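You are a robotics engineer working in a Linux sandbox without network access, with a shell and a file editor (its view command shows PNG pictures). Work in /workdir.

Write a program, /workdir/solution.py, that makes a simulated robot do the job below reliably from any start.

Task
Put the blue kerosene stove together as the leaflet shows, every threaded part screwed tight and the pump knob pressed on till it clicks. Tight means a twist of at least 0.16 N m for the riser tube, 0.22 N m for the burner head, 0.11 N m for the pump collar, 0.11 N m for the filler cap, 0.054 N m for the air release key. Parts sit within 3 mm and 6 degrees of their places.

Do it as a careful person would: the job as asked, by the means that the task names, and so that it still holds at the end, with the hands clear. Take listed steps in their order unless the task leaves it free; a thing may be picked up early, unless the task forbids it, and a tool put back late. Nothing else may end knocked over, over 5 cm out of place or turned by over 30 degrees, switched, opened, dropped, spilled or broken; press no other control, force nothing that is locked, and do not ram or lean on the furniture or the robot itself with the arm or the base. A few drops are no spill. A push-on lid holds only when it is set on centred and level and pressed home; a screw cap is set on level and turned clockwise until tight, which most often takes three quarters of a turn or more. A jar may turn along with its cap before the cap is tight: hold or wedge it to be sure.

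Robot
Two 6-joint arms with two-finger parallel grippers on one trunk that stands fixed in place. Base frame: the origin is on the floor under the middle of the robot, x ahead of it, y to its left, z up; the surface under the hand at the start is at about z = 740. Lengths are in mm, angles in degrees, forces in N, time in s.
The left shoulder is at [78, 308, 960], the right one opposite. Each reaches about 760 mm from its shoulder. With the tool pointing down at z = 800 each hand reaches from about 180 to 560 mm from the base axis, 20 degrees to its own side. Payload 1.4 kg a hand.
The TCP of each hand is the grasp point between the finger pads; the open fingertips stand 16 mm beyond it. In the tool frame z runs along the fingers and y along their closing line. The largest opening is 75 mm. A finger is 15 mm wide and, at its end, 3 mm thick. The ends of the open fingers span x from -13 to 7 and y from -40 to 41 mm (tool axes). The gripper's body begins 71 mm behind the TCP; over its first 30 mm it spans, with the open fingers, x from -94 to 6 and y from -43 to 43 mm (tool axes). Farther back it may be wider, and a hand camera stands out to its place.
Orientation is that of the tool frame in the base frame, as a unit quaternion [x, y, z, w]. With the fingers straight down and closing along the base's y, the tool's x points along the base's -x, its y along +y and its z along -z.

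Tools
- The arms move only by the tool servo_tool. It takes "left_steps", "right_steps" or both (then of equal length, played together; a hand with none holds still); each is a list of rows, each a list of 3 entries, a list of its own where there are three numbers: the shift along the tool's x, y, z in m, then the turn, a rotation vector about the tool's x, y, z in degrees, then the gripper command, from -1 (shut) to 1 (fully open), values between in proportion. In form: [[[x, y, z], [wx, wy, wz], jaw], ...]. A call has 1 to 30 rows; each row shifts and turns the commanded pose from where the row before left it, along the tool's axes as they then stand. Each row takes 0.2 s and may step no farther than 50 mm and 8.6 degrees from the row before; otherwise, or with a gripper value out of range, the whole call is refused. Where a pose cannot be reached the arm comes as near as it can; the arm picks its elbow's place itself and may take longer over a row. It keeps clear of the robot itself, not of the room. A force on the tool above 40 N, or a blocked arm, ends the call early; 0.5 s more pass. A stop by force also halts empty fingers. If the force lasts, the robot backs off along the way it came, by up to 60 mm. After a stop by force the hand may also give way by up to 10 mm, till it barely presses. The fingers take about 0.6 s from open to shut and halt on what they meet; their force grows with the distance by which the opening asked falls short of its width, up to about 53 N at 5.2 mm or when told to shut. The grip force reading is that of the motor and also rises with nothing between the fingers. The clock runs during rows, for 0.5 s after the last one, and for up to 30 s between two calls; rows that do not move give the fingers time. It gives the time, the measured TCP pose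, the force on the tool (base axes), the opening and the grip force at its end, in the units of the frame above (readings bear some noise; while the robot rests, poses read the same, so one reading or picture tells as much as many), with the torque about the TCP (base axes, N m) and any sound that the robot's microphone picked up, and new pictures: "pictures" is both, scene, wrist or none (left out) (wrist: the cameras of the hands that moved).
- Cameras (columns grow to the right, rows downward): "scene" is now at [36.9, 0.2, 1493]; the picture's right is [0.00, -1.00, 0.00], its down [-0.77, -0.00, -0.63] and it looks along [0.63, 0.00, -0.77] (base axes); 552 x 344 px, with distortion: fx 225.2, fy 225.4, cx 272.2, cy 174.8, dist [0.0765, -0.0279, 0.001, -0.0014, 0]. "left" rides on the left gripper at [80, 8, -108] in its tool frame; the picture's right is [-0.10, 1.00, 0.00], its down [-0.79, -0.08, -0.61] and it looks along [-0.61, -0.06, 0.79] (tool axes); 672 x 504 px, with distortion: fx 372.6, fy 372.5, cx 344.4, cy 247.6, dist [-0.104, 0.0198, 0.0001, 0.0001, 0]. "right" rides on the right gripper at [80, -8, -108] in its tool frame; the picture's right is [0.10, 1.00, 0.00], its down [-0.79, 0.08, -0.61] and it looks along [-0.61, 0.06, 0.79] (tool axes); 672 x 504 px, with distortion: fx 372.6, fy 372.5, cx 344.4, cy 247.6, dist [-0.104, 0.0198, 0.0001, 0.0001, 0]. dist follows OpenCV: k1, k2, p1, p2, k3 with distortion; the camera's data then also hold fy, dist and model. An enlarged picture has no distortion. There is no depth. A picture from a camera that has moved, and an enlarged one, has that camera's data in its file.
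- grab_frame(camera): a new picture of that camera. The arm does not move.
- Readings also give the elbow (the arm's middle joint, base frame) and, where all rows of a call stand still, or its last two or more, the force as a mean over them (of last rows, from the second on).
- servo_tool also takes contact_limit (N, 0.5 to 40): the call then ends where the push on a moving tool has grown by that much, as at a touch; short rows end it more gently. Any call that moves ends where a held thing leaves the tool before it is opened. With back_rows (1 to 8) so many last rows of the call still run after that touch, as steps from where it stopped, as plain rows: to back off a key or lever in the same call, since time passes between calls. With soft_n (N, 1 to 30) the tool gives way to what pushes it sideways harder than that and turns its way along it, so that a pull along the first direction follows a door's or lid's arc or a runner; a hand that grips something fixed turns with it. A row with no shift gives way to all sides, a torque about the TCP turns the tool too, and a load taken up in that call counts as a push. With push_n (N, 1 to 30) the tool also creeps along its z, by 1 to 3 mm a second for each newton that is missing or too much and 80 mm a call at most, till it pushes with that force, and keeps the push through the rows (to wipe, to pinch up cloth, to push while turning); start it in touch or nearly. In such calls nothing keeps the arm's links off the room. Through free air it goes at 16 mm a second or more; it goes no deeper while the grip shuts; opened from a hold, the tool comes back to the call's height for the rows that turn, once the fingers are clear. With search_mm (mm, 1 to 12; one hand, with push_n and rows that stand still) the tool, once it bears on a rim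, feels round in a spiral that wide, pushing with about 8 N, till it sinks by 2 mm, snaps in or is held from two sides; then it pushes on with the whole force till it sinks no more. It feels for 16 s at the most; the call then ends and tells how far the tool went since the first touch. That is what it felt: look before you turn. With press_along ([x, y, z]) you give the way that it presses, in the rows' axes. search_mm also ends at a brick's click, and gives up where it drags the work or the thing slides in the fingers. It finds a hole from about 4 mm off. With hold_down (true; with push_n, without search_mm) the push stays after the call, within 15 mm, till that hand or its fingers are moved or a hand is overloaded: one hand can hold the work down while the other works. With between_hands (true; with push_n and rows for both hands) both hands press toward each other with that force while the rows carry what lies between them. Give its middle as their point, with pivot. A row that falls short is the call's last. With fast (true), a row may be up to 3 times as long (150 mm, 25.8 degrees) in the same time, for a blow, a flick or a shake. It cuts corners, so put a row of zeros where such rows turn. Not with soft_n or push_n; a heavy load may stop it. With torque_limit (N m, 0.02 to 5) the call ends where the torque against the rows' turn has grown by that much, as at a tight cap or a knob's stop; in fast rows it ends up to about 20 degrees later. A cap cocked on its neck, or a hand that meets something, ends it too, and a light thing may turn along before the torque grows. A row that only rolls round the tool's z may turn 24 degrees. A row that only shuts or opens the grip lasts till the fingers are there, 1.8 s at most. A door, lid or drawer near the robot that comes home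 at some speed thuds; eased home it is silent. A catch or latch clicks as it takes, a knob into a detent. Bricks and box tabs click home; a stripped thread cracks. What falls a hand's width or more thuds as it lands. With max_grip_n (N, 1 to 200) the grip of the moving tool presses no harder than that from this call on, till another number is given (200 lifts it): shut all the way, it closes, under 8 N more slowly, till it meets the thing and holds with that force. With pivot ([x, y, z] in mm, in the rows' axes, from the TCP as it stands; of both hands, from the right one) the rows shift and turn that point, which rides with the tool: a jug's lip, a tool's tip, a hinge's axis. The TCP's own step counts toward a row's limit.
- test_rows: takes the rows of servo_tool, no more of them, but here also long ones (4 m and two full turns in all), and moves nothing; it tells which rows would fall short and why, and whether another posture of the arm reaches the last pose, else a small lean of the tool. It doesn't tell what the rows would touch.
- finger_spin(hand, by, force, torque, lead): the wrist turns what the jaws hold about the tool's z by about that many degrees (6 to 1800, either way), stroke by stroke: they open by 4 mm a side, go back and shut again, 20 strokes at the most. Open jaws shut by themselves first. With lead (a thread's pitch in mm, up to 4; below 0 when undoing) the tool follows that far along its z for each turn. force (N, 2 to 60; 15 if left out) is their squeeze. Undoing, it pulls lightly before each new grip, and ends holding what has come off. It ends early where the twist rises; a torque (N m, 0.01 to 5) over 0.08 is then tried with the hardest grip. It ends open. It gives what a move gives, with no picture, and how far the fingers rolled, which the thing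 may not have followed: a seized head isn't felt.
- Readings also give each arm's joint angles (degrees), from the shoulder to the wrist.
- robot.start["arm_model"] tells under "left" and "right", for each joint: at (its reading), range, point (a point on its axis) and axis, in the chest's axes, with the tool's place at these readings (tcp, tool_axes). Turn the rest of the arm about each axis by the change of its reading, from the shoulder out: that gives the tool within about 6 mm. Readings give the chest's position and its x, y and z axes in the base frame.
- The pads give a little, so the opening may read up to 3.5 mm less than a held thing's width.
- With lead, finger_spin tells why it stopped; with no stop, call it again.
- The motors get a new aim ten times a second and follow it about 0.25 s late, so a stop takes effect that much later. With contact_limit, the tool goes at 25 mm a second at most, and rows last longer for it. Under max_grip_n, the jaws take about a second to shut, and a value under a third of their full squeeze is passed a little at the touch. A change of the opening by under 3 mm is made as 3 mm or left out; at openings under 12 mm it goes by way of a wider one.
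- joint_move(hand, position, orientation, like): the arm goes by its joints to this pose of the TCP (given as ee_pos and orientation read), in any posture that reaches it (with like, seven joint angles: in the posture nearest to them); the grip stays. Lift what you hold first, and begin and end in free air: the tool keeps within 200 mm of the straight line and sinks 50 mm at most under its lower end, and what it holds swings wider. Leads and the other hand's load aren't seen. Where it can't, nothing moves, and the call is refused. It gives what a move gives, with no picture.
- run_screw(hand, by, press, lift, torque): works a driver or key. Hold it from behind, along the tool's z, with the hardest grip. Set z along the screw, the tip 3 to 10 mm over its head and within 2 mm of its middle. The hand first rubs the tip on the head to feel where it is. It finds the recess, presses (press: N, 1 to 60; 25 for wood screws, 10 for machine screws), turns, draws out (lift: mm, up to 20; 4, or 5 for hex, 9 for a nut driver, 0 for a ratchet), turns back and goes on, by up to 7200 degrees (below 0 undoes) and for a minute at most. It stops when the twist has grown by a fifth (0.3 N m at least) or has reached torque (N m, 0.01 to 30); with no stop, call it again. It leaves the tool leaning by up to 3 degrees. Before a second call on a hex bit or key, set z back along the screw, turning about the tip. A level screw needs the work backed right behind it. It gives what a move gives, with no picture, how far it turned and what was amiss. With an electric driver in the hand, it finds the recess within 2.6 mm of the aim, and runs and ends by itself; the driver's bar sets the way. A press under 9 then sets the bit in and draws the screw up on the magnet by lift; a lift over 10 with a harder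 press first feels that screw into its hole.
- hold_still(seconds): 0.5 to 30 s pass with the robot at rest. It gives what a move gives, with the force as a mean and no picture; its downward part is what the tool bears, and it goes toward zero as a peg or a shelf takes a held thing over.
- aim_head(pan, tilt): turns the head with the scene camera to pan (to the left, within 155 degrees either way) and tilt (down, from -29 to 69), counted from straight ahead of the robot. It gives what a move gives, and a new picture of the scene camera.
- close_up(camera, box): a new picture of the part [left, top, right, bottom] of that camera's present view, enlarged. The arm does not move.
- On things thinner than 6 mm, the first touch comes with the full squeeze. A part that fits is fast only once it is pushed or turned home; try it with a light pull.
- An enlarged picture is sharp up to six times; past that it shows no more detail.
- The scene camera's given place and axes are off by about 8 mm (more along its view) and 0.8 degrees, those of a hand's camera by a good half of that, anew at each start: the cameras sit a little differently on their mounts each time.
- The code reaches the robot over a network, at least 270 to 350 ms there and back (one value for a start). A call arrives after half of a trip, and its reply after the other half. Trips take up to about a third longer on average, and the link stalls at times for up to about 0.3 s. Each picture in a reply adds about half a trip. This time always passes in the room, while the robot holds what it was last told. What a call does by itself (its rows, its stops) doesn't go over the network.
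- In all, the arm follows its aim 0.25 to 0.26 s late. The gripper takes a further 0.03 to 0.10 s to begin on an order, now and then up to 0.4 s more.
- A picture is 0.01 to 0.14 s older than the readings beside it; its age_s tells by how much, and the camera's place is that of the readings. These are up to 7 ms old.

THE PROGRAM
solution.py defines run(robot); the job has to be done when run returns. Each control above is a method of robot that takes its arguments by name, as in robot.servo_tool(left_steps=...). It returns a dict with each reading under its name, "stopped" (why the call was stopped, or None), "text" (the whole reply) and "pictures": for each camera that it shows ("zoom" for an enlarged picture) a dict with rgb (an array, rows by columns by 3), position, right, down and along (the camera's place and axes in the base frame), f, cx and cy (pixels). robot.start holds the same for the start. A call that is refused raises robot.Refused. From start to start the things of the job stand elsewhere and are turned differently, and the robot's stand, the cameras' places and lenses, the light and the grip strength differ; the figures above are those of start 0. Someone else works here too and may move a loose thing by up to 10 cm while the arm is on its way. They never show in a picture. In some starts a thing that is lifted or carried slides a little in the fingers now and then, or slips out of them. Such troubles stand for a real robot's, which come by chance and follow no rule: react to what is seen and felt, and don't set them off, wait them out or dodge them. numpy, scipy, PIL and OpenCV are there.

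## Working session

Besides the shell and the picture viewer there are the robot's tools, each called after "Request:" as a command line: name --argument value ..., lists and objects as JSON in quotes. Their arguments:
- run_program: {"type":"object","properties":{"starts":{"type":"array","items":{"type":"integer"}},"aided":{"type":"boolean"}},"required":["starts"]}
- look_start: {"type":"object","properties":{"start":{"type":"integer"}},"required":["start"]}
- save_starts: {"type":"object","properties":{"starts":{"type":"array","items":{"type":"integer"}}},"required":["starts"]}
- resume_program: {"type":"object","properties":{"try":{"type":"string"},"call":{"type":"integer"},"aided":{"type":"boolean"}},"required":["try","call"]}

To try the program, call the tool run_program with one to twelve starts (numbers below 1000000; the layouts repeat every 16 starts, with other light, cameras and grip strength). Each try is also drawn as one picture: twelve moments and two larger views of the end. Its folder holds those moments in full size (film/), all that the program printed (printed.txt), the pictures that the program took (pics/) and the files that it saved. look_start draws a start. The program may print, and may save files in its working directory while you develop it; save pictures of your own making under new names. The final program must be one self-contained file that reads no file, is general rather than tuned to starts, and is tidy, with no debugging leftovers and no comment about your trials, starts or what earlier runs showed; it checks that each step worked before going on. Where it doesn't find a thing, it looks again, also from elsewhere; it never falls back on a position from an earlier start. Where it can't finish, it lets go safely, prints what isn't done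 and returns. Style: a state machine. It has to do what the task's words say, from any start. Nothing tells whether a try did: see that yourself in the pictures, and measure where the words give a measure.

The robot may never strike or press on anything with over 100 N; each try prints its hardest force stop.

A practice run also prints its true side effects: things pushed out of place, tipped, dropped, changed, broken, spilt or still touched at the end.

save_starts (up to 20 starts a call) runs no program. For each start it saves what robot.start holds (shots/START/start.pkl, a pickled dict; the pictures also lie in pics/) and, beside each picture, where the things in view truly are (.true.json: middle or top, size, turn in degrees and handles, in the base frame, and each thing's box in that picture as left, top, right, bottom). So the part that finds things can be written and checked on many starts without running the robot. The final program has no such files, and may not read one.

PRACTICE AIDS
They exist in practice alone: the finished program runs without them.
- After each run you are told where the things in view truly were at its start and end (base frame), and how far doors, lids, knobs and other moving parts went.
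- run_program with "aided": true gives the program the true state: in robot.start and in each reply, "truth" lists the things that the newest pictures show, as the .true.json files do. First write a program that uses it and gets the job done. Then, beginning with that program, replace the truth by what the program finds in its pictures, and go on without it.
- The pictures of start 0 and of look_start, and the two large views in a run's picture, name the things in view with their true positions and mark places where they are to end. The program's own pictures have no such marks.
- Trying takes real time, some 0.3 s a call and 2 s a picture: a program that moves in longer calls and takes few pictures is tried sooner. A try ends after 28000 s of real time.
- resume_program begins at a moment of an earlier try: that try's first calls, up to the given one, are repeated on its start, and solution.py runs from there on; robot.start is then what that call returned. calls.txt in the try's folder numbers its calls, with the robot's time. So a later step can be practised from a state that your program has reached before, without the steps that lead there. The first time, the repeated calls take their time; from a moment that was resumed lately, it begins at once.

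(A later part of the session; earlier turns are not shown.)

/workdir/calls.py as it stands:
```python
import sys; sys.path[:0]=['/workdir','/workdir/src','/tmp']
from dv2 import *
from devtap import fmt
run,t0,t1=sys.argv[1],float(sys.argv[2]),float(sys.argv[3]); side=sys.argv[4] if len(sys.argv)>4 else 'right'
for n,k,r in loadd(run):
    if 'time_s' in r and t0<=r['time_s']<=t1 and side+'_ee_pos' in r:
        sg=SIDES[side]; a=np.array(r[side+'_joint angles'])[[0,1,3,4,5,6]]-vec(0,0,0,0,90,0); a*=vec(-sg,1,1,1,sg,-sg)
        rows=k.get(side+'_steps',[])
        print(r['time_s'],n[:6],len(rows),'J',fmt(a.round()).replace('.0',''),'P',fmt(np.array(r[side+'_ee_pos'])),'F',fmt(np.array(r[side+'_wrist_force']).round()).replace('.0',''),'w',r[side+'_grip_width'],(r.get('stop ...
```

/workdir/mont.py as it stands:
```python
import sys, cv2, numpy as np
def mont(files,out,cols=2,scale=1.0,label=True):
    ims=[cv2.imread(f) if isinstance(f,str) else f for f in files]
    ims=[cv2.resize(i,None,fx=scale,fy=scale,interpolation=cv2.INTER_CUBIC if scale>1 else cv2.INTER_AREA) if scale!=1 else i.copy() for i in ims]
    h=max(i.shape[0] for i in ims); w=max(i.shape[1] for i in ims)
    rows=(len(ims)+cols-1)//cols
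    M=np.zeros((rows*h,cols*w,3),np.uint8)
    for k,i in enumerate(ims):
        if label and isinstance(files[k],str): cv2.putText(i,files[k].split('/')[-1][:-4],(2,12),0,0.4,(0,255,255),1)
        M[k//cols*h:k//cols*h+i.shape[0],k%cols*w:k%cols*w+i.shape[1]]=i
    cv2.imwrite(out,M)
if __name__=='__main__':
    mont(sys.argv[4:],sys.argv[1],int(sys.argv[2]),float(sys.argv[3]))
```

```bash
cd /workdir && python3 mont.py v/a.png 3 0.8 runs/027_start532/p/{078_l,089_l,090_l,096_l,103_l,110_l}.png; python3 calls.py 027_start532 900 1010 left | cut -c1-200 | head -70
```

```text
902.8 servo_ 15 J [-56 19 71 80 3 58] P [304.0 20.8 1033.1] F [4 -6 3] w 75.0   step 64 150
908.2 servo_ 6 J [-58 19 85 71 1 34] P [261.4 22.1 967.2] F [1 0 3] w 51.1   step 107 35
910.6 servo_ 4 J [-59 19 88 68 1 34] P [261.2 21.7 950.9] F [0 1 2] w 51.1   step 21 4
912.8 servo_ 6 J [-59 20 95 59 1 33] P [262.1 18.6 915.1] F [1 -0 3] w 51.1   step 41 6
914.5 servo_ 2 J [-59 20 95 58 2 33] P [265.8 17.6 914.6] F [-0 4 3] w 0.0   step 0 0
916.2 servo_ 3 J [-59 20 95 58 3 33] P [268.5 17.9 916.0] F [1 -0 2] w 22.0   step 12 2
918.3 servo_ 6 J [-59 19 85 69 3 33] P [268.7 18.2 966.2] F [-0 -0 -3] w 22.0   step 64 2
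919.4 servo_ 1 J [-59 19 85 69 3 34] P [268.8 18.1 966.3] F [-1 1 -3] w 22.0   step 0 0
920.4 servo_ 0 J [-59 19 85 69 3 34] P [268.9 18.0 966.5] F [0 -0 -4] w 22.0   step 0 0
925.8 servo_ 14 J [-39 20 71 79 1 -65] P [331.6 31.5 1024.1] F [-6 6 -6] w 74.7   step 102 127
931.2 servo_ 15 J [-56 19 72 79 3 58] P [303.6 16.0 1027.6] F [5 -6 3] w 74.7   step 74 151
936.7 servo_ 13 J [-50 35 62 77 1 -42] P [307.2 -33.5 965.2] F [-6 7 -3] w 50.8   step 105 118
939.3 servo_ 4 J [-50 35 66 74 1 -42] P [305.9 -30.3 949.2] F [6 -8 3] w 50.8   step 17 3
941.3 servo_ 6 J [-50 34 75 65 1 -42] P [306.4 -30.8 910.3] F [1 -1 2] w 50.8   step 62 9
942.6 servo_ 2 J [-50 34 74 66 1 -42] P [307.4 -29.9 912.3] F [-7 6 -4] w 50.8   step 9 3
944.2 servo_ 2 J [-49 35 74 66 1 -42] P [307.4 -28.3 912.4] F [-5 5 0] w 24.2   step 0 0
946.3 servo_ 6 J [-50 34 70 71 1 -42] P [302.6 -25.5 932.8] F [-1 -0 -0] w 0.0 stopped in row 3 (left hand): the held thing left the tool; the commanded pose is now the   step 72 7
947.4 joint_ 0 J [-50 34 70 71 1 -42] P [302.9 -25.1 932.9] F [-1 1 -1] w 0.0   step 0 0
949.3 servo_ 3 J [-50 34 70 71 1 -42] P [303.0 -25.6 933.2] F [2 -2 -0] w 39.1   step 1 0
951.4 servo_ 6 J [-49 35 58 82 1 -42] P [303.2 -25.1 978.5] F [-6 9 -4] w 39.1   step 42 4
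953.0 servo_ 2 J [-49 35 58 82 1 -42] P [303.2 -25.0 978.9] F [-7 8 -4] w 75.0   step 0 0
956.8 servo_ 7 J [-38 20 69 80 1 -64] P [334.2 34.0 1032.7] F [4 -3 0] w 75.0   step 98 41
962.0 servo_ 15 J [-56 19 71 80 3 59] P [307.0 17.2 1030.0] F [5 -6 3] w 75.0   step 65 150
967.6 servo_ 13 J [-50 38 57 79 1 -40] P [311.3 -39.7 962.6] F [-7 8 -4] w 51.1   step 107 115
970.0 servo_ 4 J [-50 38 61 76 2 -40] P [312.8 -38.7 947.0] F [6 -9 2] w 51.1   step 18 5
972.1 servo_ 6 J [-50 37 70 67 1 -40] P [310.0 -37.9 910.9] F [4 -6 1] w 51.1   step 39 4
973.4 servo_ 2 J [-50 37 70 68 1 -40] P [311.5 -38.7 913.8] F [-1 -1 -4] w 51.1   step 9 1
974.9 servo_ 2 J [-50 37 70 68 1 -40] P [311.6 -38.7 914.4] F [0 -1 -1] w 24.2   step 0 0
977.0 servo_ 6 J [-50 37 62 76 1 -40] P [308.8 -38.7 948.6] F [1 0 0] w 0.0 stopped in row 4 (left hand): the held thing left the tool; the commanded pose is now the   step 42 6
978.0 joint_ 0 J [-50 37 62 76 1 -40] P [308.7 -39.2 949.1] F [1 -1 0] w 0.0   step 0 0
979.7 servo_ 3 J [-50 37 62 76 1 -40] P [308.8 -39.1 949.1] F [0 1 -1] w 39.1   step 1 0
981.8 servo_ 6 J [-50 40 47 83 1 -40] P [325.4 -54.7 995.0] F [-7 8 -6] w 39.1   step 46 6
983.2 servo_ 2 J [-50 40 47 83 1 -40] P [325.6 -54.6 995.0] F [-8 9 -7] w 75.0   step 0 0
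986.9 servo_ 7 J [-39 20 70 80 1 -64] P [333.2 33.7 1031.9] F [6 -4 3] w 75.0   step 103 45
992.2 servo_ 15 J [-56 19 71 80 3 58] P [305.5 17.1 1027.8] F [3 -4 2] w 75.0   step 65 150
997.5 servo_ 12 J [-50 36 60 78 2 -35] P [307.9 -32.8 961.1] F [-7 6 -3] w 51.1   step 107 111
1000.0 servo_ 4 J [-50 36 64 76 1 -35] P [306.0 -28.9 947.9] F [5 -7 3] w 51.1   step 14 2
1002.1 servo_ 6 J [-50 36 72 67 1 -35] P [306.7 -30.2 908.8] F [6 -8 0] w 51.1   step 38 5
1003.3 servo_ 2 J [-50 36 72 68 1 -35] P [305.7 -28.9 912.9] F [0 -0 -4] w 51.1   step 13 1
1004.6 servo_ 2 J [-50 36 71 67 2 -35] P [308.9 -32.0 916.0] F [1 -2 -2] w 51.1   step 13 3
1006.2 servo_ 2 J [-50 36 71 67 1 -35] P [311.3 -31.4 916.7] F [0 -0 -3] w 0.0   step 0 0
1007.9 servo_ 3 J [-50 36 71 67 1 -35] P [310.1 -31.5 916.0] F [-0 0 -2] w 22.0   step 17 4
1010.0 servo_ 6 J [-50 36 59 80 2 -35] P [308.7 -26.7 966.9] F [-7 7 -4] w 22.0   step 58 5
```

View /workdir/v/a.png

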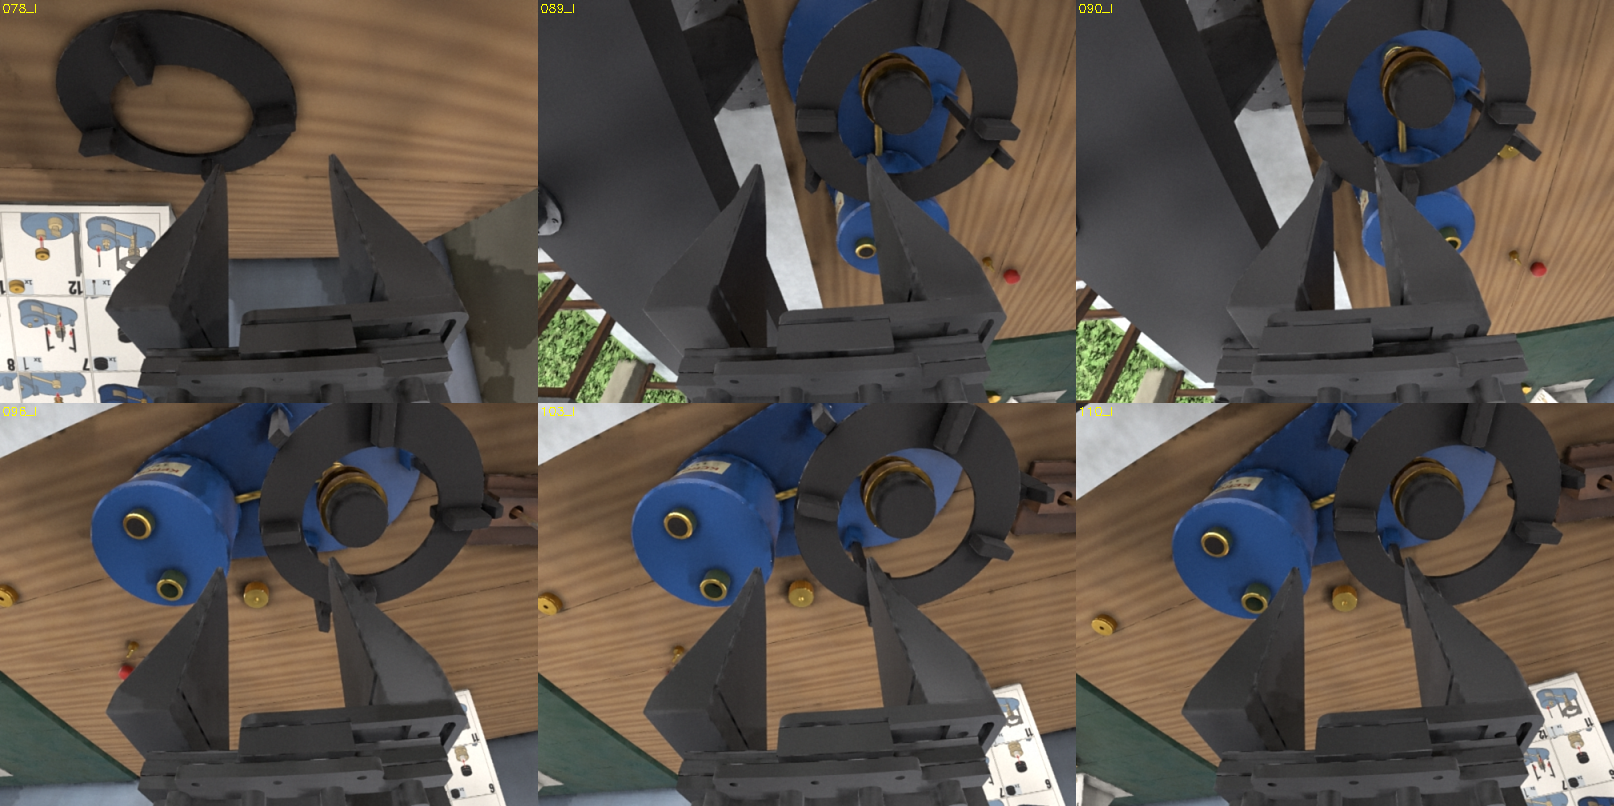

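```bash
cd /workdir && for d in runs/02[3457]_start*; do [ -f $d/dev.txt ] || continue; awk '/===== pot ring/{f=1} /===== filler/{f=0} f' $d/dev.txt | grep -E "shut|SETBACK|take_again|tick_off|before" | cut -c1-130 > /tmp/r.txt; if grep -q -E "SETBACK|take_again" /tmp/r.txt; then echo "== $d"; cat /tmp/r.txt; fi; done
```

```text
== runs/024_start499
1452s c701 p86 before left pot ring 28 -5.3 [-1.8 2.5 .00 .00 .00 -1.2]
1460s c705 p86 shut 22.8 [4.9 .38 -1.4] (T [-246.8 373.4] .00 22.0 .00 1)
1539s c750 p90 SETBACK Trouble('the pot ring does not go in')
1604s c792 p100 SETBACK Trouble('the pot ring is not on the stove')
1665s c830 p124 SETBACK Trouble('the pot ring is not where it seemed to be')
1726s c868 p148 SETBACK Trouble('the pot ring is not where it seemed to be')
1794s c913 p176 SETBACK Trouble('nowhere in sight: pot ring')
1859s c952 p200 SETBACK Trouble('the pot ring is not where it seemed to be')
1919s c990 p224 SETBACK Trouble('the pot ring is not where it seemed to be')
== runs/025_start508
982s c479 p91 before left pot ring 28 -7.1 [-2.3 6.0 .00 .00 .00 .69]
992s c485 p91 shut 25.8 [.49 -2.8 1.0] (T [-351.9 281.3] .00 20.0 26.0 0)
1028s c505 p99 STATE take_again
1038s c511 p100 shut 22.6 [.27 .62 -.23] (T [-.71 2.4] 152.0 172.0 -90.0 0)
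1088s c539 p108 STATE tick_off
== runs/025_start510
977s c455 p87 before left pot ring 10 -1.1 [10.5 -3.7 .00 .00 .00 -2.2]
986s c460 p87 shut 23.1 [.11 -.66 -1.7] (T [-313.1 251.3] .00 20.0 12.0 0)
1028s c483 p95 STATE take_again
1040s c489 p96 shut 24.0 [1.6 .31 .97] (T [7.1 -1.8] 152.0 172.0 -105.0 0)
1043s c491 p96 SETBACK Trouble('the pot ring has slipped in the fingers')
1117s c538 p124 SETBACK Trouble('nowhere in sight: pot ring')
1189s c583 p152 SETBACK Trouble('nowhere in sight: pot ring')
1262s c628 p180 SETBACK Trouble('nowhere in sight: pot ring')
== runs/025_start511
869s c408 p83 before left pot ring 0 92.6 [2.0 -4.5 .00 .00 .00 -3.3]
877s c412 p83 shut 22.6 [-.48 .07 -.89] (T [-151.9 306.1] .00 20.0 -20.0 0)
919s c436 p91 STATE take_again
929s c441 p92 shut 22.6 [.22 .45 -.88] (T [1.3 1.7] 152.0 173.0 .00 0)
968s c465 p100 STATE tick_off
== runs/025_start512
1068s c506 p86 before left pot ring 28 1.2 [1.2 3.3 .00 .00 .00 -1.3]
1079s c513 p86 shut 25.2 [-.86 -.09 .15] (T [-337.7 309.0] .00 20.0 14.0 0)
1083s c515 p86 SETBACK Trouble('the pot ring has slipped in the fingers')
1098s c526 p90 before left pot ring 0 78.0 [-.93 3.3 .00 .00 .00 -.27]
1104s c529 p90 shut 22.5 [-.55 -.69 -2.8] (T [-333.7 286.0] .00 20.0 16.0 0)
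1147s c553 p98 STATE take_again
1158s c559 p99 shut 26.8 [.05 .18 1.3] (T [2.3 2.0] 152.0 172.0 -2.0 0)
1158s c559 p99 SETBACK Trouble('the fingers have missed the pot ring')
1174s c571 p105 STATE take_again
1184s c576 p106 shut 22.8 [.13 -1.8 -.24] (T [1.3 2.0] 152.0 172.0 -2.0 0)
1233s c604 p114 STATE take_again
1243s c609 p115 shut 22.5 [.45 -.08 -1.8] (T [.30 -3.0] 152.0 172.0 .00 0)
1292s c637 p123 STATE tick_off
== runs/025_start513
984s c464 p86 before left pot ring 28 1.3 [1.5 2.0 .00 -.00 .00 -2.1]
991s c468 p86 shut 22.4 [-2.1 -.10 -1.3] (T [-303.0 324.7] .00 20.0 -4.0 0)
1033s c492 p94 STATE take_again
1044s c498 p95 shut 24.4 [2.1 -1.3 1.5] (T [-6.1 -2.8] 152.0 173.0 -76.0 0)
1091s c525 p103 STATE tick_off
== runs/025_start517
978s c456 p93 before left pot ring 35 1.2 [-2.2 -3.3 .00 .00 .00 -.50]
985s c460 p93 shut 24.8 [-.60 -.43 .64] (T [-243.6 376.4] .00 20.0 -16.0 0)
1027s c483 p101 STATE take_again
1038s c488 p102 shut 22.8 [-1.2 .28 -.73] (T [-1.1 4.3] 152.0 172.0 -89.0 0)
1082s c514 p110 STATE take_again
1092s c519 p111 shut 22.8 [-.43 1.2 -.32] (T [-3.5 -2.3] 151.0 175.0 -87.0 1)
1139s c546 p119 STATE tick_off
== runs/025_start519
839s c390 p80 before left pot ring 0 77.0 [4.9 -1.3 .00 .00 .00 -1.2]
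845s c393 p80 shut 22.6 [1.0 -.18 -.52] (T [-246.6 277.9] .00 20.0 3.0 0)
886s c417 p88 STATE take_again
898s c423 p89 shut 26.8 [.12 -.08 2.5] (T [1.2 .51] 152.0 172.0 .00 0)
898s c423 p89 SETBACK Trouble('the fingers have missed the pot ring')
913s c435 p95 STATE tick_off
== runs/027_start520
919s c431 p81 before left pot ring 0 64.4 [5.7 -.51 .00 .00 .00 -.27]
927s c435 p81 shut 26.6 [-.61 -.72 2.7] (T [-291.7 283.0] .00 20.0 18.0 0)
929s c436 p81 SETBACK Trouble('the pot ring has slipped in the fingers')
947s c447 p84 before left pot ring 0 -3.4 [.63 -1.8 .00 .00 .00 -.16]
953s c450 p84 shut 22.6 [.91 .19 1.3] (T [-462.7 -21.0] .00 20.0 119.0 0)
988s c472 p94 STATE tick_off
== runs/027_start529
1026s c505 p88 before left pot ring 28 1.7 [.34 3.2 .00 .00 .00 -1.9]
1035s c510 p88 shut 26.0 [1.4 -.23 1.6] (T [-308.6 317.2] .00 20.0 -3.0 0)
1037s c511 p88 SETBACK Trouble('the pot ring has slipped in the fingers')
1055s c522 p91 before left pot ring 0 -7.1 [.45 .97 .00 .00 .00 -.46]
1061s c525 p91 shut 22.5 [-.63 -1.6 -.30] (T [-471.0 -10.8] .00 20.0 39.0 0)
1111s c554 p101 STATE tick_off
== runs/027_start532
853s c393 p78 before left pot ring 28 -13.8 [-6.6 6.2 .00 .00 .00 2.0]
863s c399 p78 shut 24.2 [-.80 -1.2 -.82] (T [-226.7 321.0] .00 21.0 5.0 0)
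903s c422 p88 STATE take_again
914s c427 p89 shut .00 [-4.3 1.8 -.53] (T [-4.7 -8.0] 152.0 172.0 -98.0 0)
914s c427 p89 SETBACK Trouble('the fingers have missed the pot ring')
931s c439 p95 STATE take_again
944s c445 p96 shut 24.2 [.86 -2.3 1.0] (T [-3.7 -3.0] 152.0 172.0 -114.0 0)
947s c447 p96 SETBACK Trouble('the pot ring has slipped in the fingers')
962s c458 p102 STATE take_again
975s c464 p103 shut 24.2 [.27 .15 .61] (T [4.3 -3.0] 151.0 173.0 -117.0 1)
978s c466 p103 SETBACK Trouble('the pot ring has slipped in the fingers')
992s c477 p109 STATE take_again
1006s c484 p110 shut .00 [-2.9 .17 -2.4] (T [4.3 -1.00] 152.0 172.0 -118.0 0)
1006s c484 p110 SETBACK Trouble('the fingers have missed the pot ring')
1021s c496 p116 STATE take_again
1021s c496 p116 SETBACK Trouble('the pot ring does not sit well')
== runs/027_start534
1000s c465 p87 before left pot ring 28 20.0 [-2.9 -6.6 .00 -.00 .00 -2.3]
1010s c470 p87 shut 25.3 [.32 -.34 -.72] (T [-387.2 336.1] .00 20.0 -18.0 0)
1016s c473 p87 SETBACK Trouble('the pot ring has slipped in the fingers')
1031s c484 p91 before left pot ring 20 21.9 [.13 2.4 .00 .00 .00 -.41]
1039s c488 p91 shut 22.8 [-1.2 .67 -.52] (T [-384.7 295.0] .00 20.0 -19.0 0)
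1046s c491 p91 SETBACK Trouble('the pot ring has slipped in the fingers')
1062s c502 p95 before left pot ring 0 26.4 [-.52 -.37 .00 .00 .00 -.20]
1069s c505 p95 shut 22.8 [-.76 .27 .48] (T [-135.1 221.2] .00 20.0 -53.0 0)
1108s c528 p105 STATE tick_off
```

```bash
cd /workdir && cat src/c_search.py src/g_bench.py
```

```text
from c_models import *


# ---------------------------------------------------------------------------
# Searching a picture for loose parts
# ---------------------------------------------------------------------------

FLOORS = TABLE + vec(0, 9.4, 104)
GOOD_MATCH = 0.6


class Match(Thing):
    """A place where a picture may show a kind of part."""

    def __init__(self, kind, frame, quality):
        super().__init__(kind, frame)
        self.quality = quality


def ranked(matches):
    return sorted(matches, key=lambda match: -match.quality)


def pixel_grid(middle, count, step):
    line = np.arange(-count, count + 1) * step
    return np.stack(np.meshgrid(line + middle[0], line + middle[1]), -1)


class Search:
    """Looks for the shapes of parts among the colours of a view, leaving out what the bodies in hidden cover.

    A part that has fallen may also lie on the tank.
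    """

    def __init__(self, view, hidden, on_tank=False):
        self.view, self.hidden, self.grounds = view, hidden, (WOOD, BLUE) if on_tank else (WOOD,)
        pixels = np.stack(np.meshgrid(np.arange(2, view.width, 4), np.arange(2, view.height, 4)), -1)
        material = cast(hidden, view.eye, view.rays(pixels), TABLE)[1].reshape(pixels.shape[:2])
        clear = cv2.erode(np.isin(material, self.grounds).astype(np.float32), np.ones((3, 3)))
        self.clear = cv2.resize(clear, (view.width, view.height))
        self.clear[[0, -1]] = self.clear[:, [0, -1]] = 0

    def spots(self, kind):
        """Places on the ground where a patch of the kind's colour shows, and how wide each patch is."""
        view = self.view
        mask = (view.likeness[kind.material] * self.clear > 0.5).astype(np.uint8)
        _, _, boxes, middles = cv2.connectedComponentsWithStats(cv2.morphologyEx(mask, cv2.MORPH_CLOSE, np.ones((3, 3))))
        for box, pixel in zip(boxes[1:], middles[1:]):
            floor = TABLE
            if BLUE in self.grounds and box[4] > 20:
                ray = view.rays(pixel)
                behind = view.eye[2] + cast(self.hidden, view.eye, ray, TABLE)[0][0] * ray[0, 2]
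                floor = FLOORS[np.argmin(abs(FLOORS - behind))]
            point = view.on_level(pixel, floor + kind.middle[2])[0]
            scale = norm(point - view.eye) / view.focal[0]
            if box[4] * scale ** 2 > 0.3 * kind.radius ** 2 and max(box[2:4]) * scale < 6 * kind.reach + 120:
                yield point - UP * kind.middle[2], max(box[2:4]) * scale

    def shows(self, thing):
        """Whether the thing would be in plain sight where it is thought to be."""
        middle, radius = thing.middle, thing.kind.radius
        points = middle + [0.7 * radius * toward(angle) for angle in range(0, 360, 45)]
        steep = unit(self.view.eye - middle)[2] > 0.55 and (middle - self.view.eye) @ self.view.frame[:3, 2] > 40
        return steep and sample(self.clear, self.view.project(points)).mean() > 0.8

    def match(self, kind, frame, span):
        """The best match of the kind within span of frame."""
        view, middle = self.view, apply(frame, kind.middle)
        centre, scale = view.project(middle), view.focal[0] / ((middle - view.eye) @ view.frame[:3, 2])
        step = kind.reach * scale / 22
        inner, outer = pixel_grid(centre, 28, step), pixel_grid(centre, 29 + int(span * scale / step), step)
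        drawn = cast([(kind.shapes, frame)], view.eye, view.rays(inner), TABLE - 0.5)[1].reshape(inner.shape[:2])
        body = (drawn > WOOD).astype(np.float32)
        margin = 3 if step > 0.8 else 5
        ring = cv2.dilate(body, np.ones((margin + 4,) * 2)) - cv2.dilate(body, np.ones((margin,) * 2))
        clear = sample(self.clear, outer)

        def total(mask, material=None):
            image = clear if material is None else sample(view.likeness[material], outer) * clear
            return cv2.matchTemplate(image, mask.astype(np.float32), cv2.TM_CCORR)
        shown = {material: total(drawn == material) for material in set(np.unique(drawn)) & set(view.likeness) - {WOOD}}
        weights = {material: (np.maximum(area, 0) + 1) ** -0.5 for material, area in shown.items()}
        filled = sum(total(drawn == material, material) * weights[material] for material in shown)
        filled = filled / (sum(shown[material] * weights[material] for material in shown) + 0.1)
        around, ground = total(ring) + 1, sum(total(ring, material) for material in self.grounds)
        spilt = (0.6 * total(ring, kind.material) + 0.4 * (around - ground)) / around
        share = total(body) / (body.sum() + 1)
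        quality = (filled - spilt) * (0.85 + 0.15 * share) * (share > 0.45)
        best = np.array(np.unravel_index(quality.argmax(), quality.shape))
        found = view.on_level(centre + (best[::-1] - (len(quality) - 1) / 2) * step, middle[2])[0]
        return Match(kind, shifted(frame, found - middle), quality.max())

    def closest(self, kind, place, span, yaw=None):
        """The best match about a place, near that yaw or at any."""
        step = 5 if kind.reach > 5 * kind.radius else 15
        yaws = np.arange(0, max(kind.period, 1), step) if yaw is None else [yaw]
        best = ranked(self.match(kind, flat_pose(place, yaw) @ pose(-kind.middle * (1, 1, 0)), span) for yaw in yaws)[0]
        for spread in (0.4 * step, 0.2 * step) if kind.period else (0,):
            trials = [best.frame @ flat_pose((0, 0, 0), yaw) for yaw in {-spread, 0, spread}]
            best = ranked(self.match(kind, trial, 0.2 * kind.reach) for trial in trials)[0]
        return best

    def candidates(self, kinds, near=None, within=150.0):
        """Matches of these kinds, the best first."""
        return ranked(self.closest(kind, place, max(width / 2 - kind.radius, 0) + 0.5 * kind.reach)
                      for kind in kinds for place, width in self.spots(kind)
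                      if (near is None or norm((place - near)[:2]) < within + width / 2) and 150 < place[0] < 950)


def align(view, thing, others):
    """Turn a thing with a wing, lugs or a bright rod to where its edges show best."""
    kind = thing.kind
    fitted = fit_body([view], kind.shapes, thing.frame, [5, 5, 2, 1, 1, 5], 6, TABLE, others).frame

    def clarity(frame):
        edges = Edges(view, kind.shapes, frame, view.gripper + others, TABLE, 3, 3)
        return edges.targets(np.zeros(len(edges.pixels)), 2.0)[1].mean() if len(edges.pixels) else 0
    pivot = apply(fitted, kind.shapes[0].middle)
    best = max((nudged(fitted, np.r_[0, 0, 0, yaw * UP], pivot) for yaw in wrap(np.arange(0, kind.period, 3), kind.period)),
               key=clarity)
    DEV.say('align', kind.name, wrap(yaw_of(best) - yaw_of(thing.frame)))  # dev
    thing.set(standing([*best[:2, 3], yaw_of(best)], thing.place[2]))


def distinct(matches):
    """The best few matches, each at a place of its own."""
    kept = []
    for match in ranked(matches):
        if all(norm(match.middle - other.middle) > 18 for other in kept):
            kept.append(match)
    return kept[:3]


def share_out(offers, eye, taken=()):
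    """From offers (part, matches), the best choice of at most one match per part, no two on the same patch."""
    if not offers:
        return 0.0, {}
    (part, matches), rest = offers[0], offers[1:]
    best = share_out(rest, eye, taken)
    for match in matches:
        middle, radius = match.middle, match.kind.radius
        if match.quality > GOOD_MATCH and all(norm(np.cross(middle - other, unit(middle - eye))) > 0.6 * (radius + size)
                                              for other, size in taken):
            worth, chosen = share_out(rest, eye, (*taken, (middle, radius)))
            if worth + match.quality - 0.3 > best[0]:
                best = worth + match.quality - 0.3, {**chosen, part: match}
    return best
from f_belief import *


# ---------------------------------------------------------------------------
# The things on the table
# ---------------------------------------------------------------------------

FIRM_KINDS = (RISER, CUP, HEAD, FILLER_CAP, COLLAR)
HEAD_AIMS = ((0, 56), (-25, 50), (25, 50), (0, 66), (0, 42))
TRUNK = np.array([(0, y, 1500, 148) for y in (-50, 0, 50)], float)
TILES = [vec(x, y, TABLE + 20) for y in (-290, 340) for x in (380, 650)]


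class Trouble(Exception):
    """A step did not work out."""


def zoomed(robot, camera, lens, at, magnify):
    half = vec(lens.width, lens.height) / magnify / 2
    middle = np.clip(lens.project(at), half, vec(lens.width, lens.height) - half)
    box = [int(round(edge)) for edge in np.r_[middle - half, middle + half]]
    return View(robot.close_up(camera=camera, box=box)['pictures']['zoom'])


def table_sides(view):
    """How far the table's top reaches to the right and to the left, by its colour."""
    across = np.arange(-640, 641, 8)
    points = [[(x, y, TABLE) for x in range(380, 760, 12)] for y in across]
    bare = sample(view.likeness[WOOD], view.project(points)).mean(1) > 0.25
    return max(across[~bare & (across < -450)], default=-640), min(across[~bare & (across > 450)], default=640)


class Tank(Thing):
    """The tank's place (x, y, yaw) is among the unknowns of the belief."""

    def __init__(self, belief, frame):
        super().__init__(TANK, frame)
        self.belief = belief
        self.loosen(15, 4, frame)

    def loosen(self, shift, turning, frame=None):
        frame = self.frame if frame is None else frame
        self.unknowns = self.belief.add([*frame[:2, 3], yaw_of(frame)], [shift, shift, turning])

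    @property
    def frame(self):
        return standing(self.belief.values[self.unknowns])


class Bench:
    """The things on the table, as far as they are known."""

    def __init__(self, robot):
        self.robot, self.belief = robot, Belief()
        self.tank = self.rack = None
        self.parts = [Thing(kind, np.eye(4), known=False) for kind in LOOSE_KINDS]
        self.scene_error, self.sides = np.zeros(3), None

    @property
    def things(self):
        return [thing for thing in (self.tank, self.rack, *self.parts) if thing and thing.known]

    @property
    def loose(self):
        return [part for part in self.parts if part.known and part.carrier is None]

    @property
    def missing(self):
        return [part for part in self.parts if not part.known]

    def load_of(self, carrier):
        return [part for part in self.parts if part.carrier is carrier]

    def posts(self, without=()):
        return np.vstack([TRUNK] + [thing.posts for thing in self.things if thing not in without])

    def bodies(self, without=()):
        return [(thing.kind.shapes, thing.frame) for thing in self.things if thing not in without]

    def overview(self, aim):
        view = View(self.robot.aim_head(pan=aim[0], tilt=aim[1])['pictures']['scene'])
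        view.frame = shifted(view.told, -self.scene_error)
        DEV.view(view, self)  # dev
        return view

    def tile(self, wide, middle, across=720):
        magnify = wide.width * norm(middle - wide.eye) / (wide.focal[0] * across)
        view = zoomed(self.robot, 'scene', wide, middle, min(magnify, 6))
        view.frame = shifted(view.told, -self.scene_error)
        DEV.view(view, self)  # dev
        return view

    def find_tank(self, wide):
        for match in Search(wide, []).candidates([TANK])[:1]:
            view = self.tile(wide, match.middle, 520)
            fit = fit_body([view], TANK.shapes, match.frame, [10, 10, 0.1, 0.01, 0.01, 4], 18, TABLE)
            if match.quality > 0.3 and fit.support > 0.45:
                self.tank = Tank(self.belief, fit.frame)
        return bool(self.tank)

    def find_rack(self, views):
        """Look for the rack with what stands in it."""
        rack, load = self.rack, self.load_of(self.rack) if self.rack else []
        kind = loaded_rack([part.local for part in load if part.kind is LEG] if rack else RACK_LEGS)
        searches = [Search(view, view.gripper + self.bodies([rack, *load, *self.loose])) for view in views]
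        matches = ranked(match for search in searches for match in search.candidates([kind], rack and rack.place, 220))
        if not matches or matches[0].quality < GOOD_MATCH:
            return False
        if not rack:
            self.rack = Thing(RACK, matches[0].frame)
            self.parts += [Thing(LEG, local, self.rack) for local in RACK_LEGS] + [Thing(PLUNGER, RACK_PLUNGER, self.rack)]
        self.rack.set(matches[0].frame)
        return True

    def survey(self, aim, parts):
        """Search the whole table for these parts with the head's camera, and for the tank and the rack if need be."""
        wide = self.overview(aim)
        self.sides = self.sides or table_sides(wide)
        if self.tank or self.find_tank(wide):
            views = [self.tile(wide, middle) for middle in TILES]
            if not self.rack:
                self.find_rack(views)
            self.discover(views, parts)

    def discover(self, views, parts):
        """Search views from one place for these parts, wherever they may be."""
        searches = [Search(view, view.gripper + self.bodies(self.loose), any(part.fallen for part in parts)) for view in views]
        self.adopt([(part, distinct(match for search in searches for match in search.candidates(part.ways)))
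                    for part in parts], views[0].eye)

    def adopt(self, offers, eye):
        """Give the parts the best of the matches on offer; returns those that have got one."""
        others = [(part.middle, part.kind.radius) for part in self.loose if part not in dict(offers)]
        chosen = share_out(offers, eye, others)[1]
        DEV.say('adopt', [(p.kind.name[-6:], m[0].kind.angle if m else 0, round(float(m[0].quality), 2) if m else 0, round(norm(chosen[p].place - p.place)) if p in chosen else None) for p, m in offers])  # dev
        for part, match in chosen.items():
            part.set(match.frame, match.kind)
        return list(chosen)

    def realign(self, before):
        """Carry the head camera's findings along with the tank, which it had seen at before."""
        error = before[:3, 3] - self.tank.place
        self.scene_error += error
        for thing in (self.rack, *self.loose):
            thing.set(shifted(thing.frame, -error))

    def refresh(self, view, wanted=None):
        """Bring the places of the loose parts in a hand's view up to date; returns those that it shows."""
        on_tank = bool(wanted) and (wanted.fallen or wanted.place[2] > TABLE + 1)
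        search, offers = Search(view, view.gripper + self.bodies(self.loose), on_tank), []
        for part in self.loose:
            shows = search.shows(part) and norm(part.place - view.eye) < 480
            if shows or part is wanted:
                matches = [search.closest(part.kind, part.place, 22, yaw_of(part.frame))]
                if matches[0].quality < 0.75:
                    matches += [Match(match.kind, match.frame, match.quality - 0.05)
                                for match in search.candidates(part.ways, part.place)]
                offers.append((part, distinct(matches)))
        return self.adopt(offers, view.eye)

    def tell_apart(self, view, part):
        """The filler cap and the pump collar look alike from afar; swap the two if this is the other one."""
        twin = next((other for other in self.load_of(None) if {other.kind, part.kind} == {FILLER_CAP, COLLAR}), None)
        if twin:
            search = Search(view, view.gripper + self.bodies(self.loose), part.place[2] > TABLE + 1)
            collar, cap = (search.closest(kind, part.place, 8).quality for kind in (COLLAR, FILLER_CAP))
            DEV.say('twins', part.kind.name, collar, cap)  # dev
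            if collar < cap - 0.2 if part.kind is COLLAR else collar > cap - 0.03:
                part.kind, twin.kind = twin.kind, part.kind

    def recognise(self, view, part):
        """Tell from close by in which way a part that has fallen rests."""
        search, others = Search(view, view.gripper + self.bodies(self.loose), True), self.bodies([part])
        matches = [search.closest(way, part.place, 0.6 * way.reach) for way in part.ways]
        if part.kind.upright is PLUNGER:
            align(view, matches[-1], others)
        else:
            matches += [search.closest(match.kind, match.place, 6, yaw_of(match.frame) + 180)
                        for match in matches if match.kind.period == 360]
        fits = {match: fit_body([view], match.kind.shapes, match.frame, [3, 3, 1, 2, 2, 5], 3, TABLE, others)
                for match in matches if match.quality > ranked(matches)[0].quality - 0.25}
        best = max(fits, key=lambda match: match.quality + 0.0012 * fits[match].evidence + 0.01 * (not match.kind.angle))
        DEV.say('recognise', part.kind.name, best.kind.angle, [(m.kind.angle, round(yaw_of(m.frame)), m.quality, f.clarity, round(f.evidence)) for m, f in fits.items()], DEV.truth(part.kind.name, apply(inverse(self.tank.frame), part.place)[:2]))  # dev
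        part.set(standing([*best.place[:2], yaw_of(fits[best].frame)], part.place[2]), best.kind)

    def sight(self, thing, views, shift=4.0, turning=5.0):
        """Fit a thing that stands still in views from one place, and learn from it about the arm."""
        view, middle, floor = views[0], pose(thing.kind.middle), thing.place[2]
        frozen, camera = view.frame, view.place
        load = [part for part in self.load_of(thing) if part.kind in ((LEG,) if thing is self.rack else FIRM_KINDS)]
        shapes = thing.kind.shapes + [Moved(shape, part.local) for part in load for shape in part.kind.shapes]
        unknowns = thing.unknowns if thing is self.tank else self.belief.add(
            [*thing.place[:2], yaw_of(thing.frame)], [50, 50, 20 if thing.kind.period else 0.01])

        def predict(values):
            return frozen @ inverse(camera(values)) @ standing(values[unknowns], floor) @ middle
        index = np.r_[view.unknowns, unknowns]
        guess = predict(self.belief.values)
        if thing is self.tank:
            doubt = self.belief.doubt(predict, index)
            reach = max(2.5 * math.sqrt(np.trace(doubt[:3, :3])), 5)
        else:
            doubt = self.belief.doubt(predict, view.unknowns)
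            doubt += np.diag(vec(shift, shift, 0, 0, 0, turning * bool(thing.kind.period)) ** 2)
            reach = 1.5 * shift
        others = self.bodies([thing, *load])
        fit = fit_body(views, shapes, guess @ inverse(middle), 4 * doubt, reach, TABLE, others, guess[:3, 3])
        if fit.support < 0.8 and thing in (self.tank, self.rack):
            bolder = fit_body(views, shapes, guess @ inverse(middle), 36 * doubt, 3 * reach, TABLE, others, guess[:3, 3])
            fit = bolder if bolder.support > fit.support + 0.1 else fit
        DEV.say('sight', thing.kind.name, round(reach, 1), twist_between(guess, fit.frame @ middle), round(fit.support, 2), fit.count)  # dev
        if fit.support > 0.5:
            self.belief.observe(predict, index, fit.frame @ middle, fit.information)
            if thing is not self.tank:
                thing.set(standing(self.belief.values[unknowns], floor))
            return fit

    def sight_tank(self, views):
        """Fit the tank, searching the first view for it if it is not where it was."""
        fit = self.sight(self.tank, views)
        if not fit:
            matches = Search(views[0], views[0].gripper).candidates([TANK], self.tank.place, 300)
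            if matches and matches[0].quality > 0.45:
                self.tank.loosen(10, 4, matches[0].frame)
                fit = self.sight(self.tank, views)
        return fit
```

```bash
cd /workdir && python3 tl.py '027_*' | cut -c1-260; python3 tr.py '027_*' | cut -c1-200 | tail -30
```

```text
520 put:risertub 143tank[321.2 40.9] put:innerbur put:fillecap put:fillecap put:airrel put:pumpkno | 290 riser t | 423 136MB tt | 598 inner t | 651 outer t | 698 136MB t | 756 138MB t | 817 115MB ttt | 914 146MB 929[pot ring has slipped in fingers] put:potrin 

527 put:risertub 168tank[317.1 38.5] put:outerbur put:fillecap put:pumpkno | 288 riser t | 412 115MB tt | 588 inner t | 638 outer tt | 716 115MB t | 773 123MB t | 838 131MB t | 903 127MB | 972 filler t | 1082 134MB ttttttt <snap> 1518 

529 put:primicup put:risertub put:innerbur 210tank[322.5 31.3] put:outerbur put:fillecap | 281 riser t | 410 151MB tttttttt 606[burner head does not go in] put:burnehea t | 743 inner t | 792 outer t | 842 151MB ttt 1037[pot ring has slipped in fingers] put:pot

531 put:risertub 157tank[317.7 39.3] put:outerbur put:fillecap | 230 riser t | 358 145MB tt | 545 inner t | 598 outer t | 658 145MB tt | 792 149MB t | 908 filler STOP 932[filler cap has slipped in fingers] t | 1059 158MB tttttttt 1449[pump plunger does not go 

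532 125tank[314.1 44.6] put:outerbur put:fillecap put:pumpcol | 222 riser t | 349 110MB tt | 524 inner t | 578 outer t | 628 110MB t | 689 117MB t | 751 118MB ttt 914[have missed pot ring] STOP 947[pot ring has slipped in fingers] STOP 978[pot ring has slipped

533 put:primicup put:risertub 180tank[341.4 21.1] <thud> put:fillecap put:pumpcol put:pumpkno | 277 riser t | 399 115MB tttttttt 599[burner head does not go in] put:burnehea t | 744 inner t | 800 outer t | 853 146MB tttt | 1039 134MB t | 1167 filler ttttttt 13

534 put:primicup 82[pump collar is not where it was] put:risertub put:innerbur put:pumpcol 241tank[321.7 34.8] put:outerbur put:fillecap put:pumpkno | 338 riser t | 469 115MB tt | 655 inner t | 708 outer tt | 792 115MB t | 855 138MB t | 920 131MB STOP 938[leg 

535 put:burnehea put:risertub 186tank[321.8 41.6] put:outerbur put:fillecap put:pumpkno | 282 riser t | 425 151MB tt | 601 inner t | 650 outer ttt | 741 151MB tttt | 945 152MB | 991 filler t | 1104 158MB ttttt <snap> 1481 

pump k 527 1506 try0 10/0        land   4.9 sh 1 1 2 7     set  -0.4 end  -2.9 r0.4   TRUE z  1 r2.0 t2 Y 24
pump k 529 1588 try0 10/0        land   5.3 sh 1 2 5 6     set  -0.5 end  -2.5 r1.3   TRUE z  1 r2.3 t0 Y 26
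pump k 531 1669 try0 10/0        land   4.8 sh 4           set  -1.1 end  -2.9 r1.1   TRUE z  1 r3.6 t1 Y 16
pump k 532 1517 try0 10/0        land   6.8 sh 1 6 6       set   6.2 end  -0.6 r1.7   TRUE z  1 r0.2 t0 Y 25
pump k 534 1843 try0 10/0        land   5.0 sh 2 2 6 7     set  -1.2 end  -2.7 r1.7   TRUE z  1 r0.5 t1 Y 23
pump k 535 1471 try0 10/0        land   5.5 sh 1 2 6 6     set  -0.2 end  -2.6 r1.0   TRUE z  1 r1.3 t0 Y 22
pump p 520 1331 try0 8/0         land  60.7 sh -0 0 0 0 1  set  60.8 end  54.2 r1.9   TRUE z 54 r1.6 t1 Y 27
pump p 527 1260 try0 8/0         land  60.9 sh 0 0 1 3 6   set  51.0 end  46.7 r2.2   TRUE z 47 r1.1 t1 Y 26
pump p 529 1396 try0 8/0         land  60.8 sh 0 0 1 1 2   set  60.4 end  48.0 r2.6 w TRUE z 47 r0.4 t1 Y 25
pump p 531 1258 try0 8/0         land  60.2 sh 1 2 2 2 3   set  59.3 end  60.0 r7.7 w TRUE z 62 r7.0 t0 - 37
pump p 531 1289 try1 8/0         land  59.7 sh 0 0 0 1 1   set  59.6 end  59.5 r11.2 w TRUE z 62 r9.7 t0 - 31
pump p 531 1316 try2 8/0         land  62.5 sh 2           set  60.1 end  59.6 r11.3 w TRUE z 62 r10.3 t0 - 27
pump p 531 1348 try3 8/0         land  62.4 sh 1 1 4 5     set  60.6 end  62.6 r9.2 w TRUE z 62 r10.3 t0 - 28
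pump p 531 1379 try4 8/0         land  62.9 sh 0 0 1 2 7   set  60.2 end  62.6 r10.5 w TRUE z 62 r11.9 t0 - 31
pump p 531 1412 try5 8/0         land  62.3 sh 0 1 1 1 2   set  62.2 end  62.4 r10.9 w TRUE z 62 r11.1 t1 - 33
pump p 531 1447 try6 8/0         land  61.8 sh -0 0 1 1 2  set  59.9 end  62.3 r8.3 w TRUE z 62 r9.5 t1 - 35
pump p 531 1475 try0 8/0         land  64.8 sh 4           set  59.8 end  43.4 r0.3 w TRUE z 41 r2.3 t0 Y 24
pump p 532 1318 try0 8/0         land  60.1 sh -1 -1 -0 1 7 set  55.4 end  51.4 r2.7   TRUE z 51 r2.2 t1 Y 24
pump p 533 1771 try0 8/0         land  62.5 sh 0 0 0 1 1   set  62.0 end  62.9 r6.4 w TRUE z 62 r7.8 t1 - 31
pump p 533 1805 try1 8/0         land  62.1 sh 0 0 1 1 1   set  61.8 end  46.2 r1.6 w TRUE z 44 r2.4 t2 Y 34
pump p 534 1416 try0 8/0         land  61.8 sh 0 -0 0 1 1  set  61.5 end  42.4 r2.0 w TRUE z 40 r1.9 t1 Y 27
pump p 535 1284 try0 8/0         land  60.5 sh 0 0 -0 0 1  set  60.3 end  43.9 r1.3 w TRUE z 43 r2.1 t2 Y 25
riser  520  334 try0 10/0        land   8.4 sh 1 4 4       set   6.3 end   3.8 r1.3   TRUE z  5 r0.3 t0 Y 25
riser  527  330 try0 10/0        land   8.2 sh 0 4 4       set   6.1 end   4.1 r2.3   TRUE z  5 r0.3 t0 Y 23
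riser  529  329 try0 10/0        land   9.9 sh 0 1 5 6     set   7.7 end   6.1 r2.3   TRUE z  5 r0.8 t0 Y 22
riser  531  273 try0 10/0        land   8.2 sh 3 4         set   5.4 end   4.1 r1.6   TRUE z  5 r0.9 t0 Y 18
riser  532  265 try0 10/0        land   9.6 sh 0 1 5 5     set   7.3 end   5.6 r2.2   TRUE z  5 r0.3 t0 Y 23
riser  533  314 try0 10/0        land   8.6 sh 4 4         set   5.8 end   4.8 r1.9   TRUE z  5 r0.3 t0 Y 19
riser  534  384 try0 10/0        land   9.3 sh 0 3 4       set   7.0 end   5.5 r2.4   TRUE z  5 r0.7 t0 Y 26
riser  535  324 try0 10/0        land   8.4 sh 0 1 5 5     set   6.3 end   4.6 r1.8   TRUE z  5 r0.9 t0 Y 25
```

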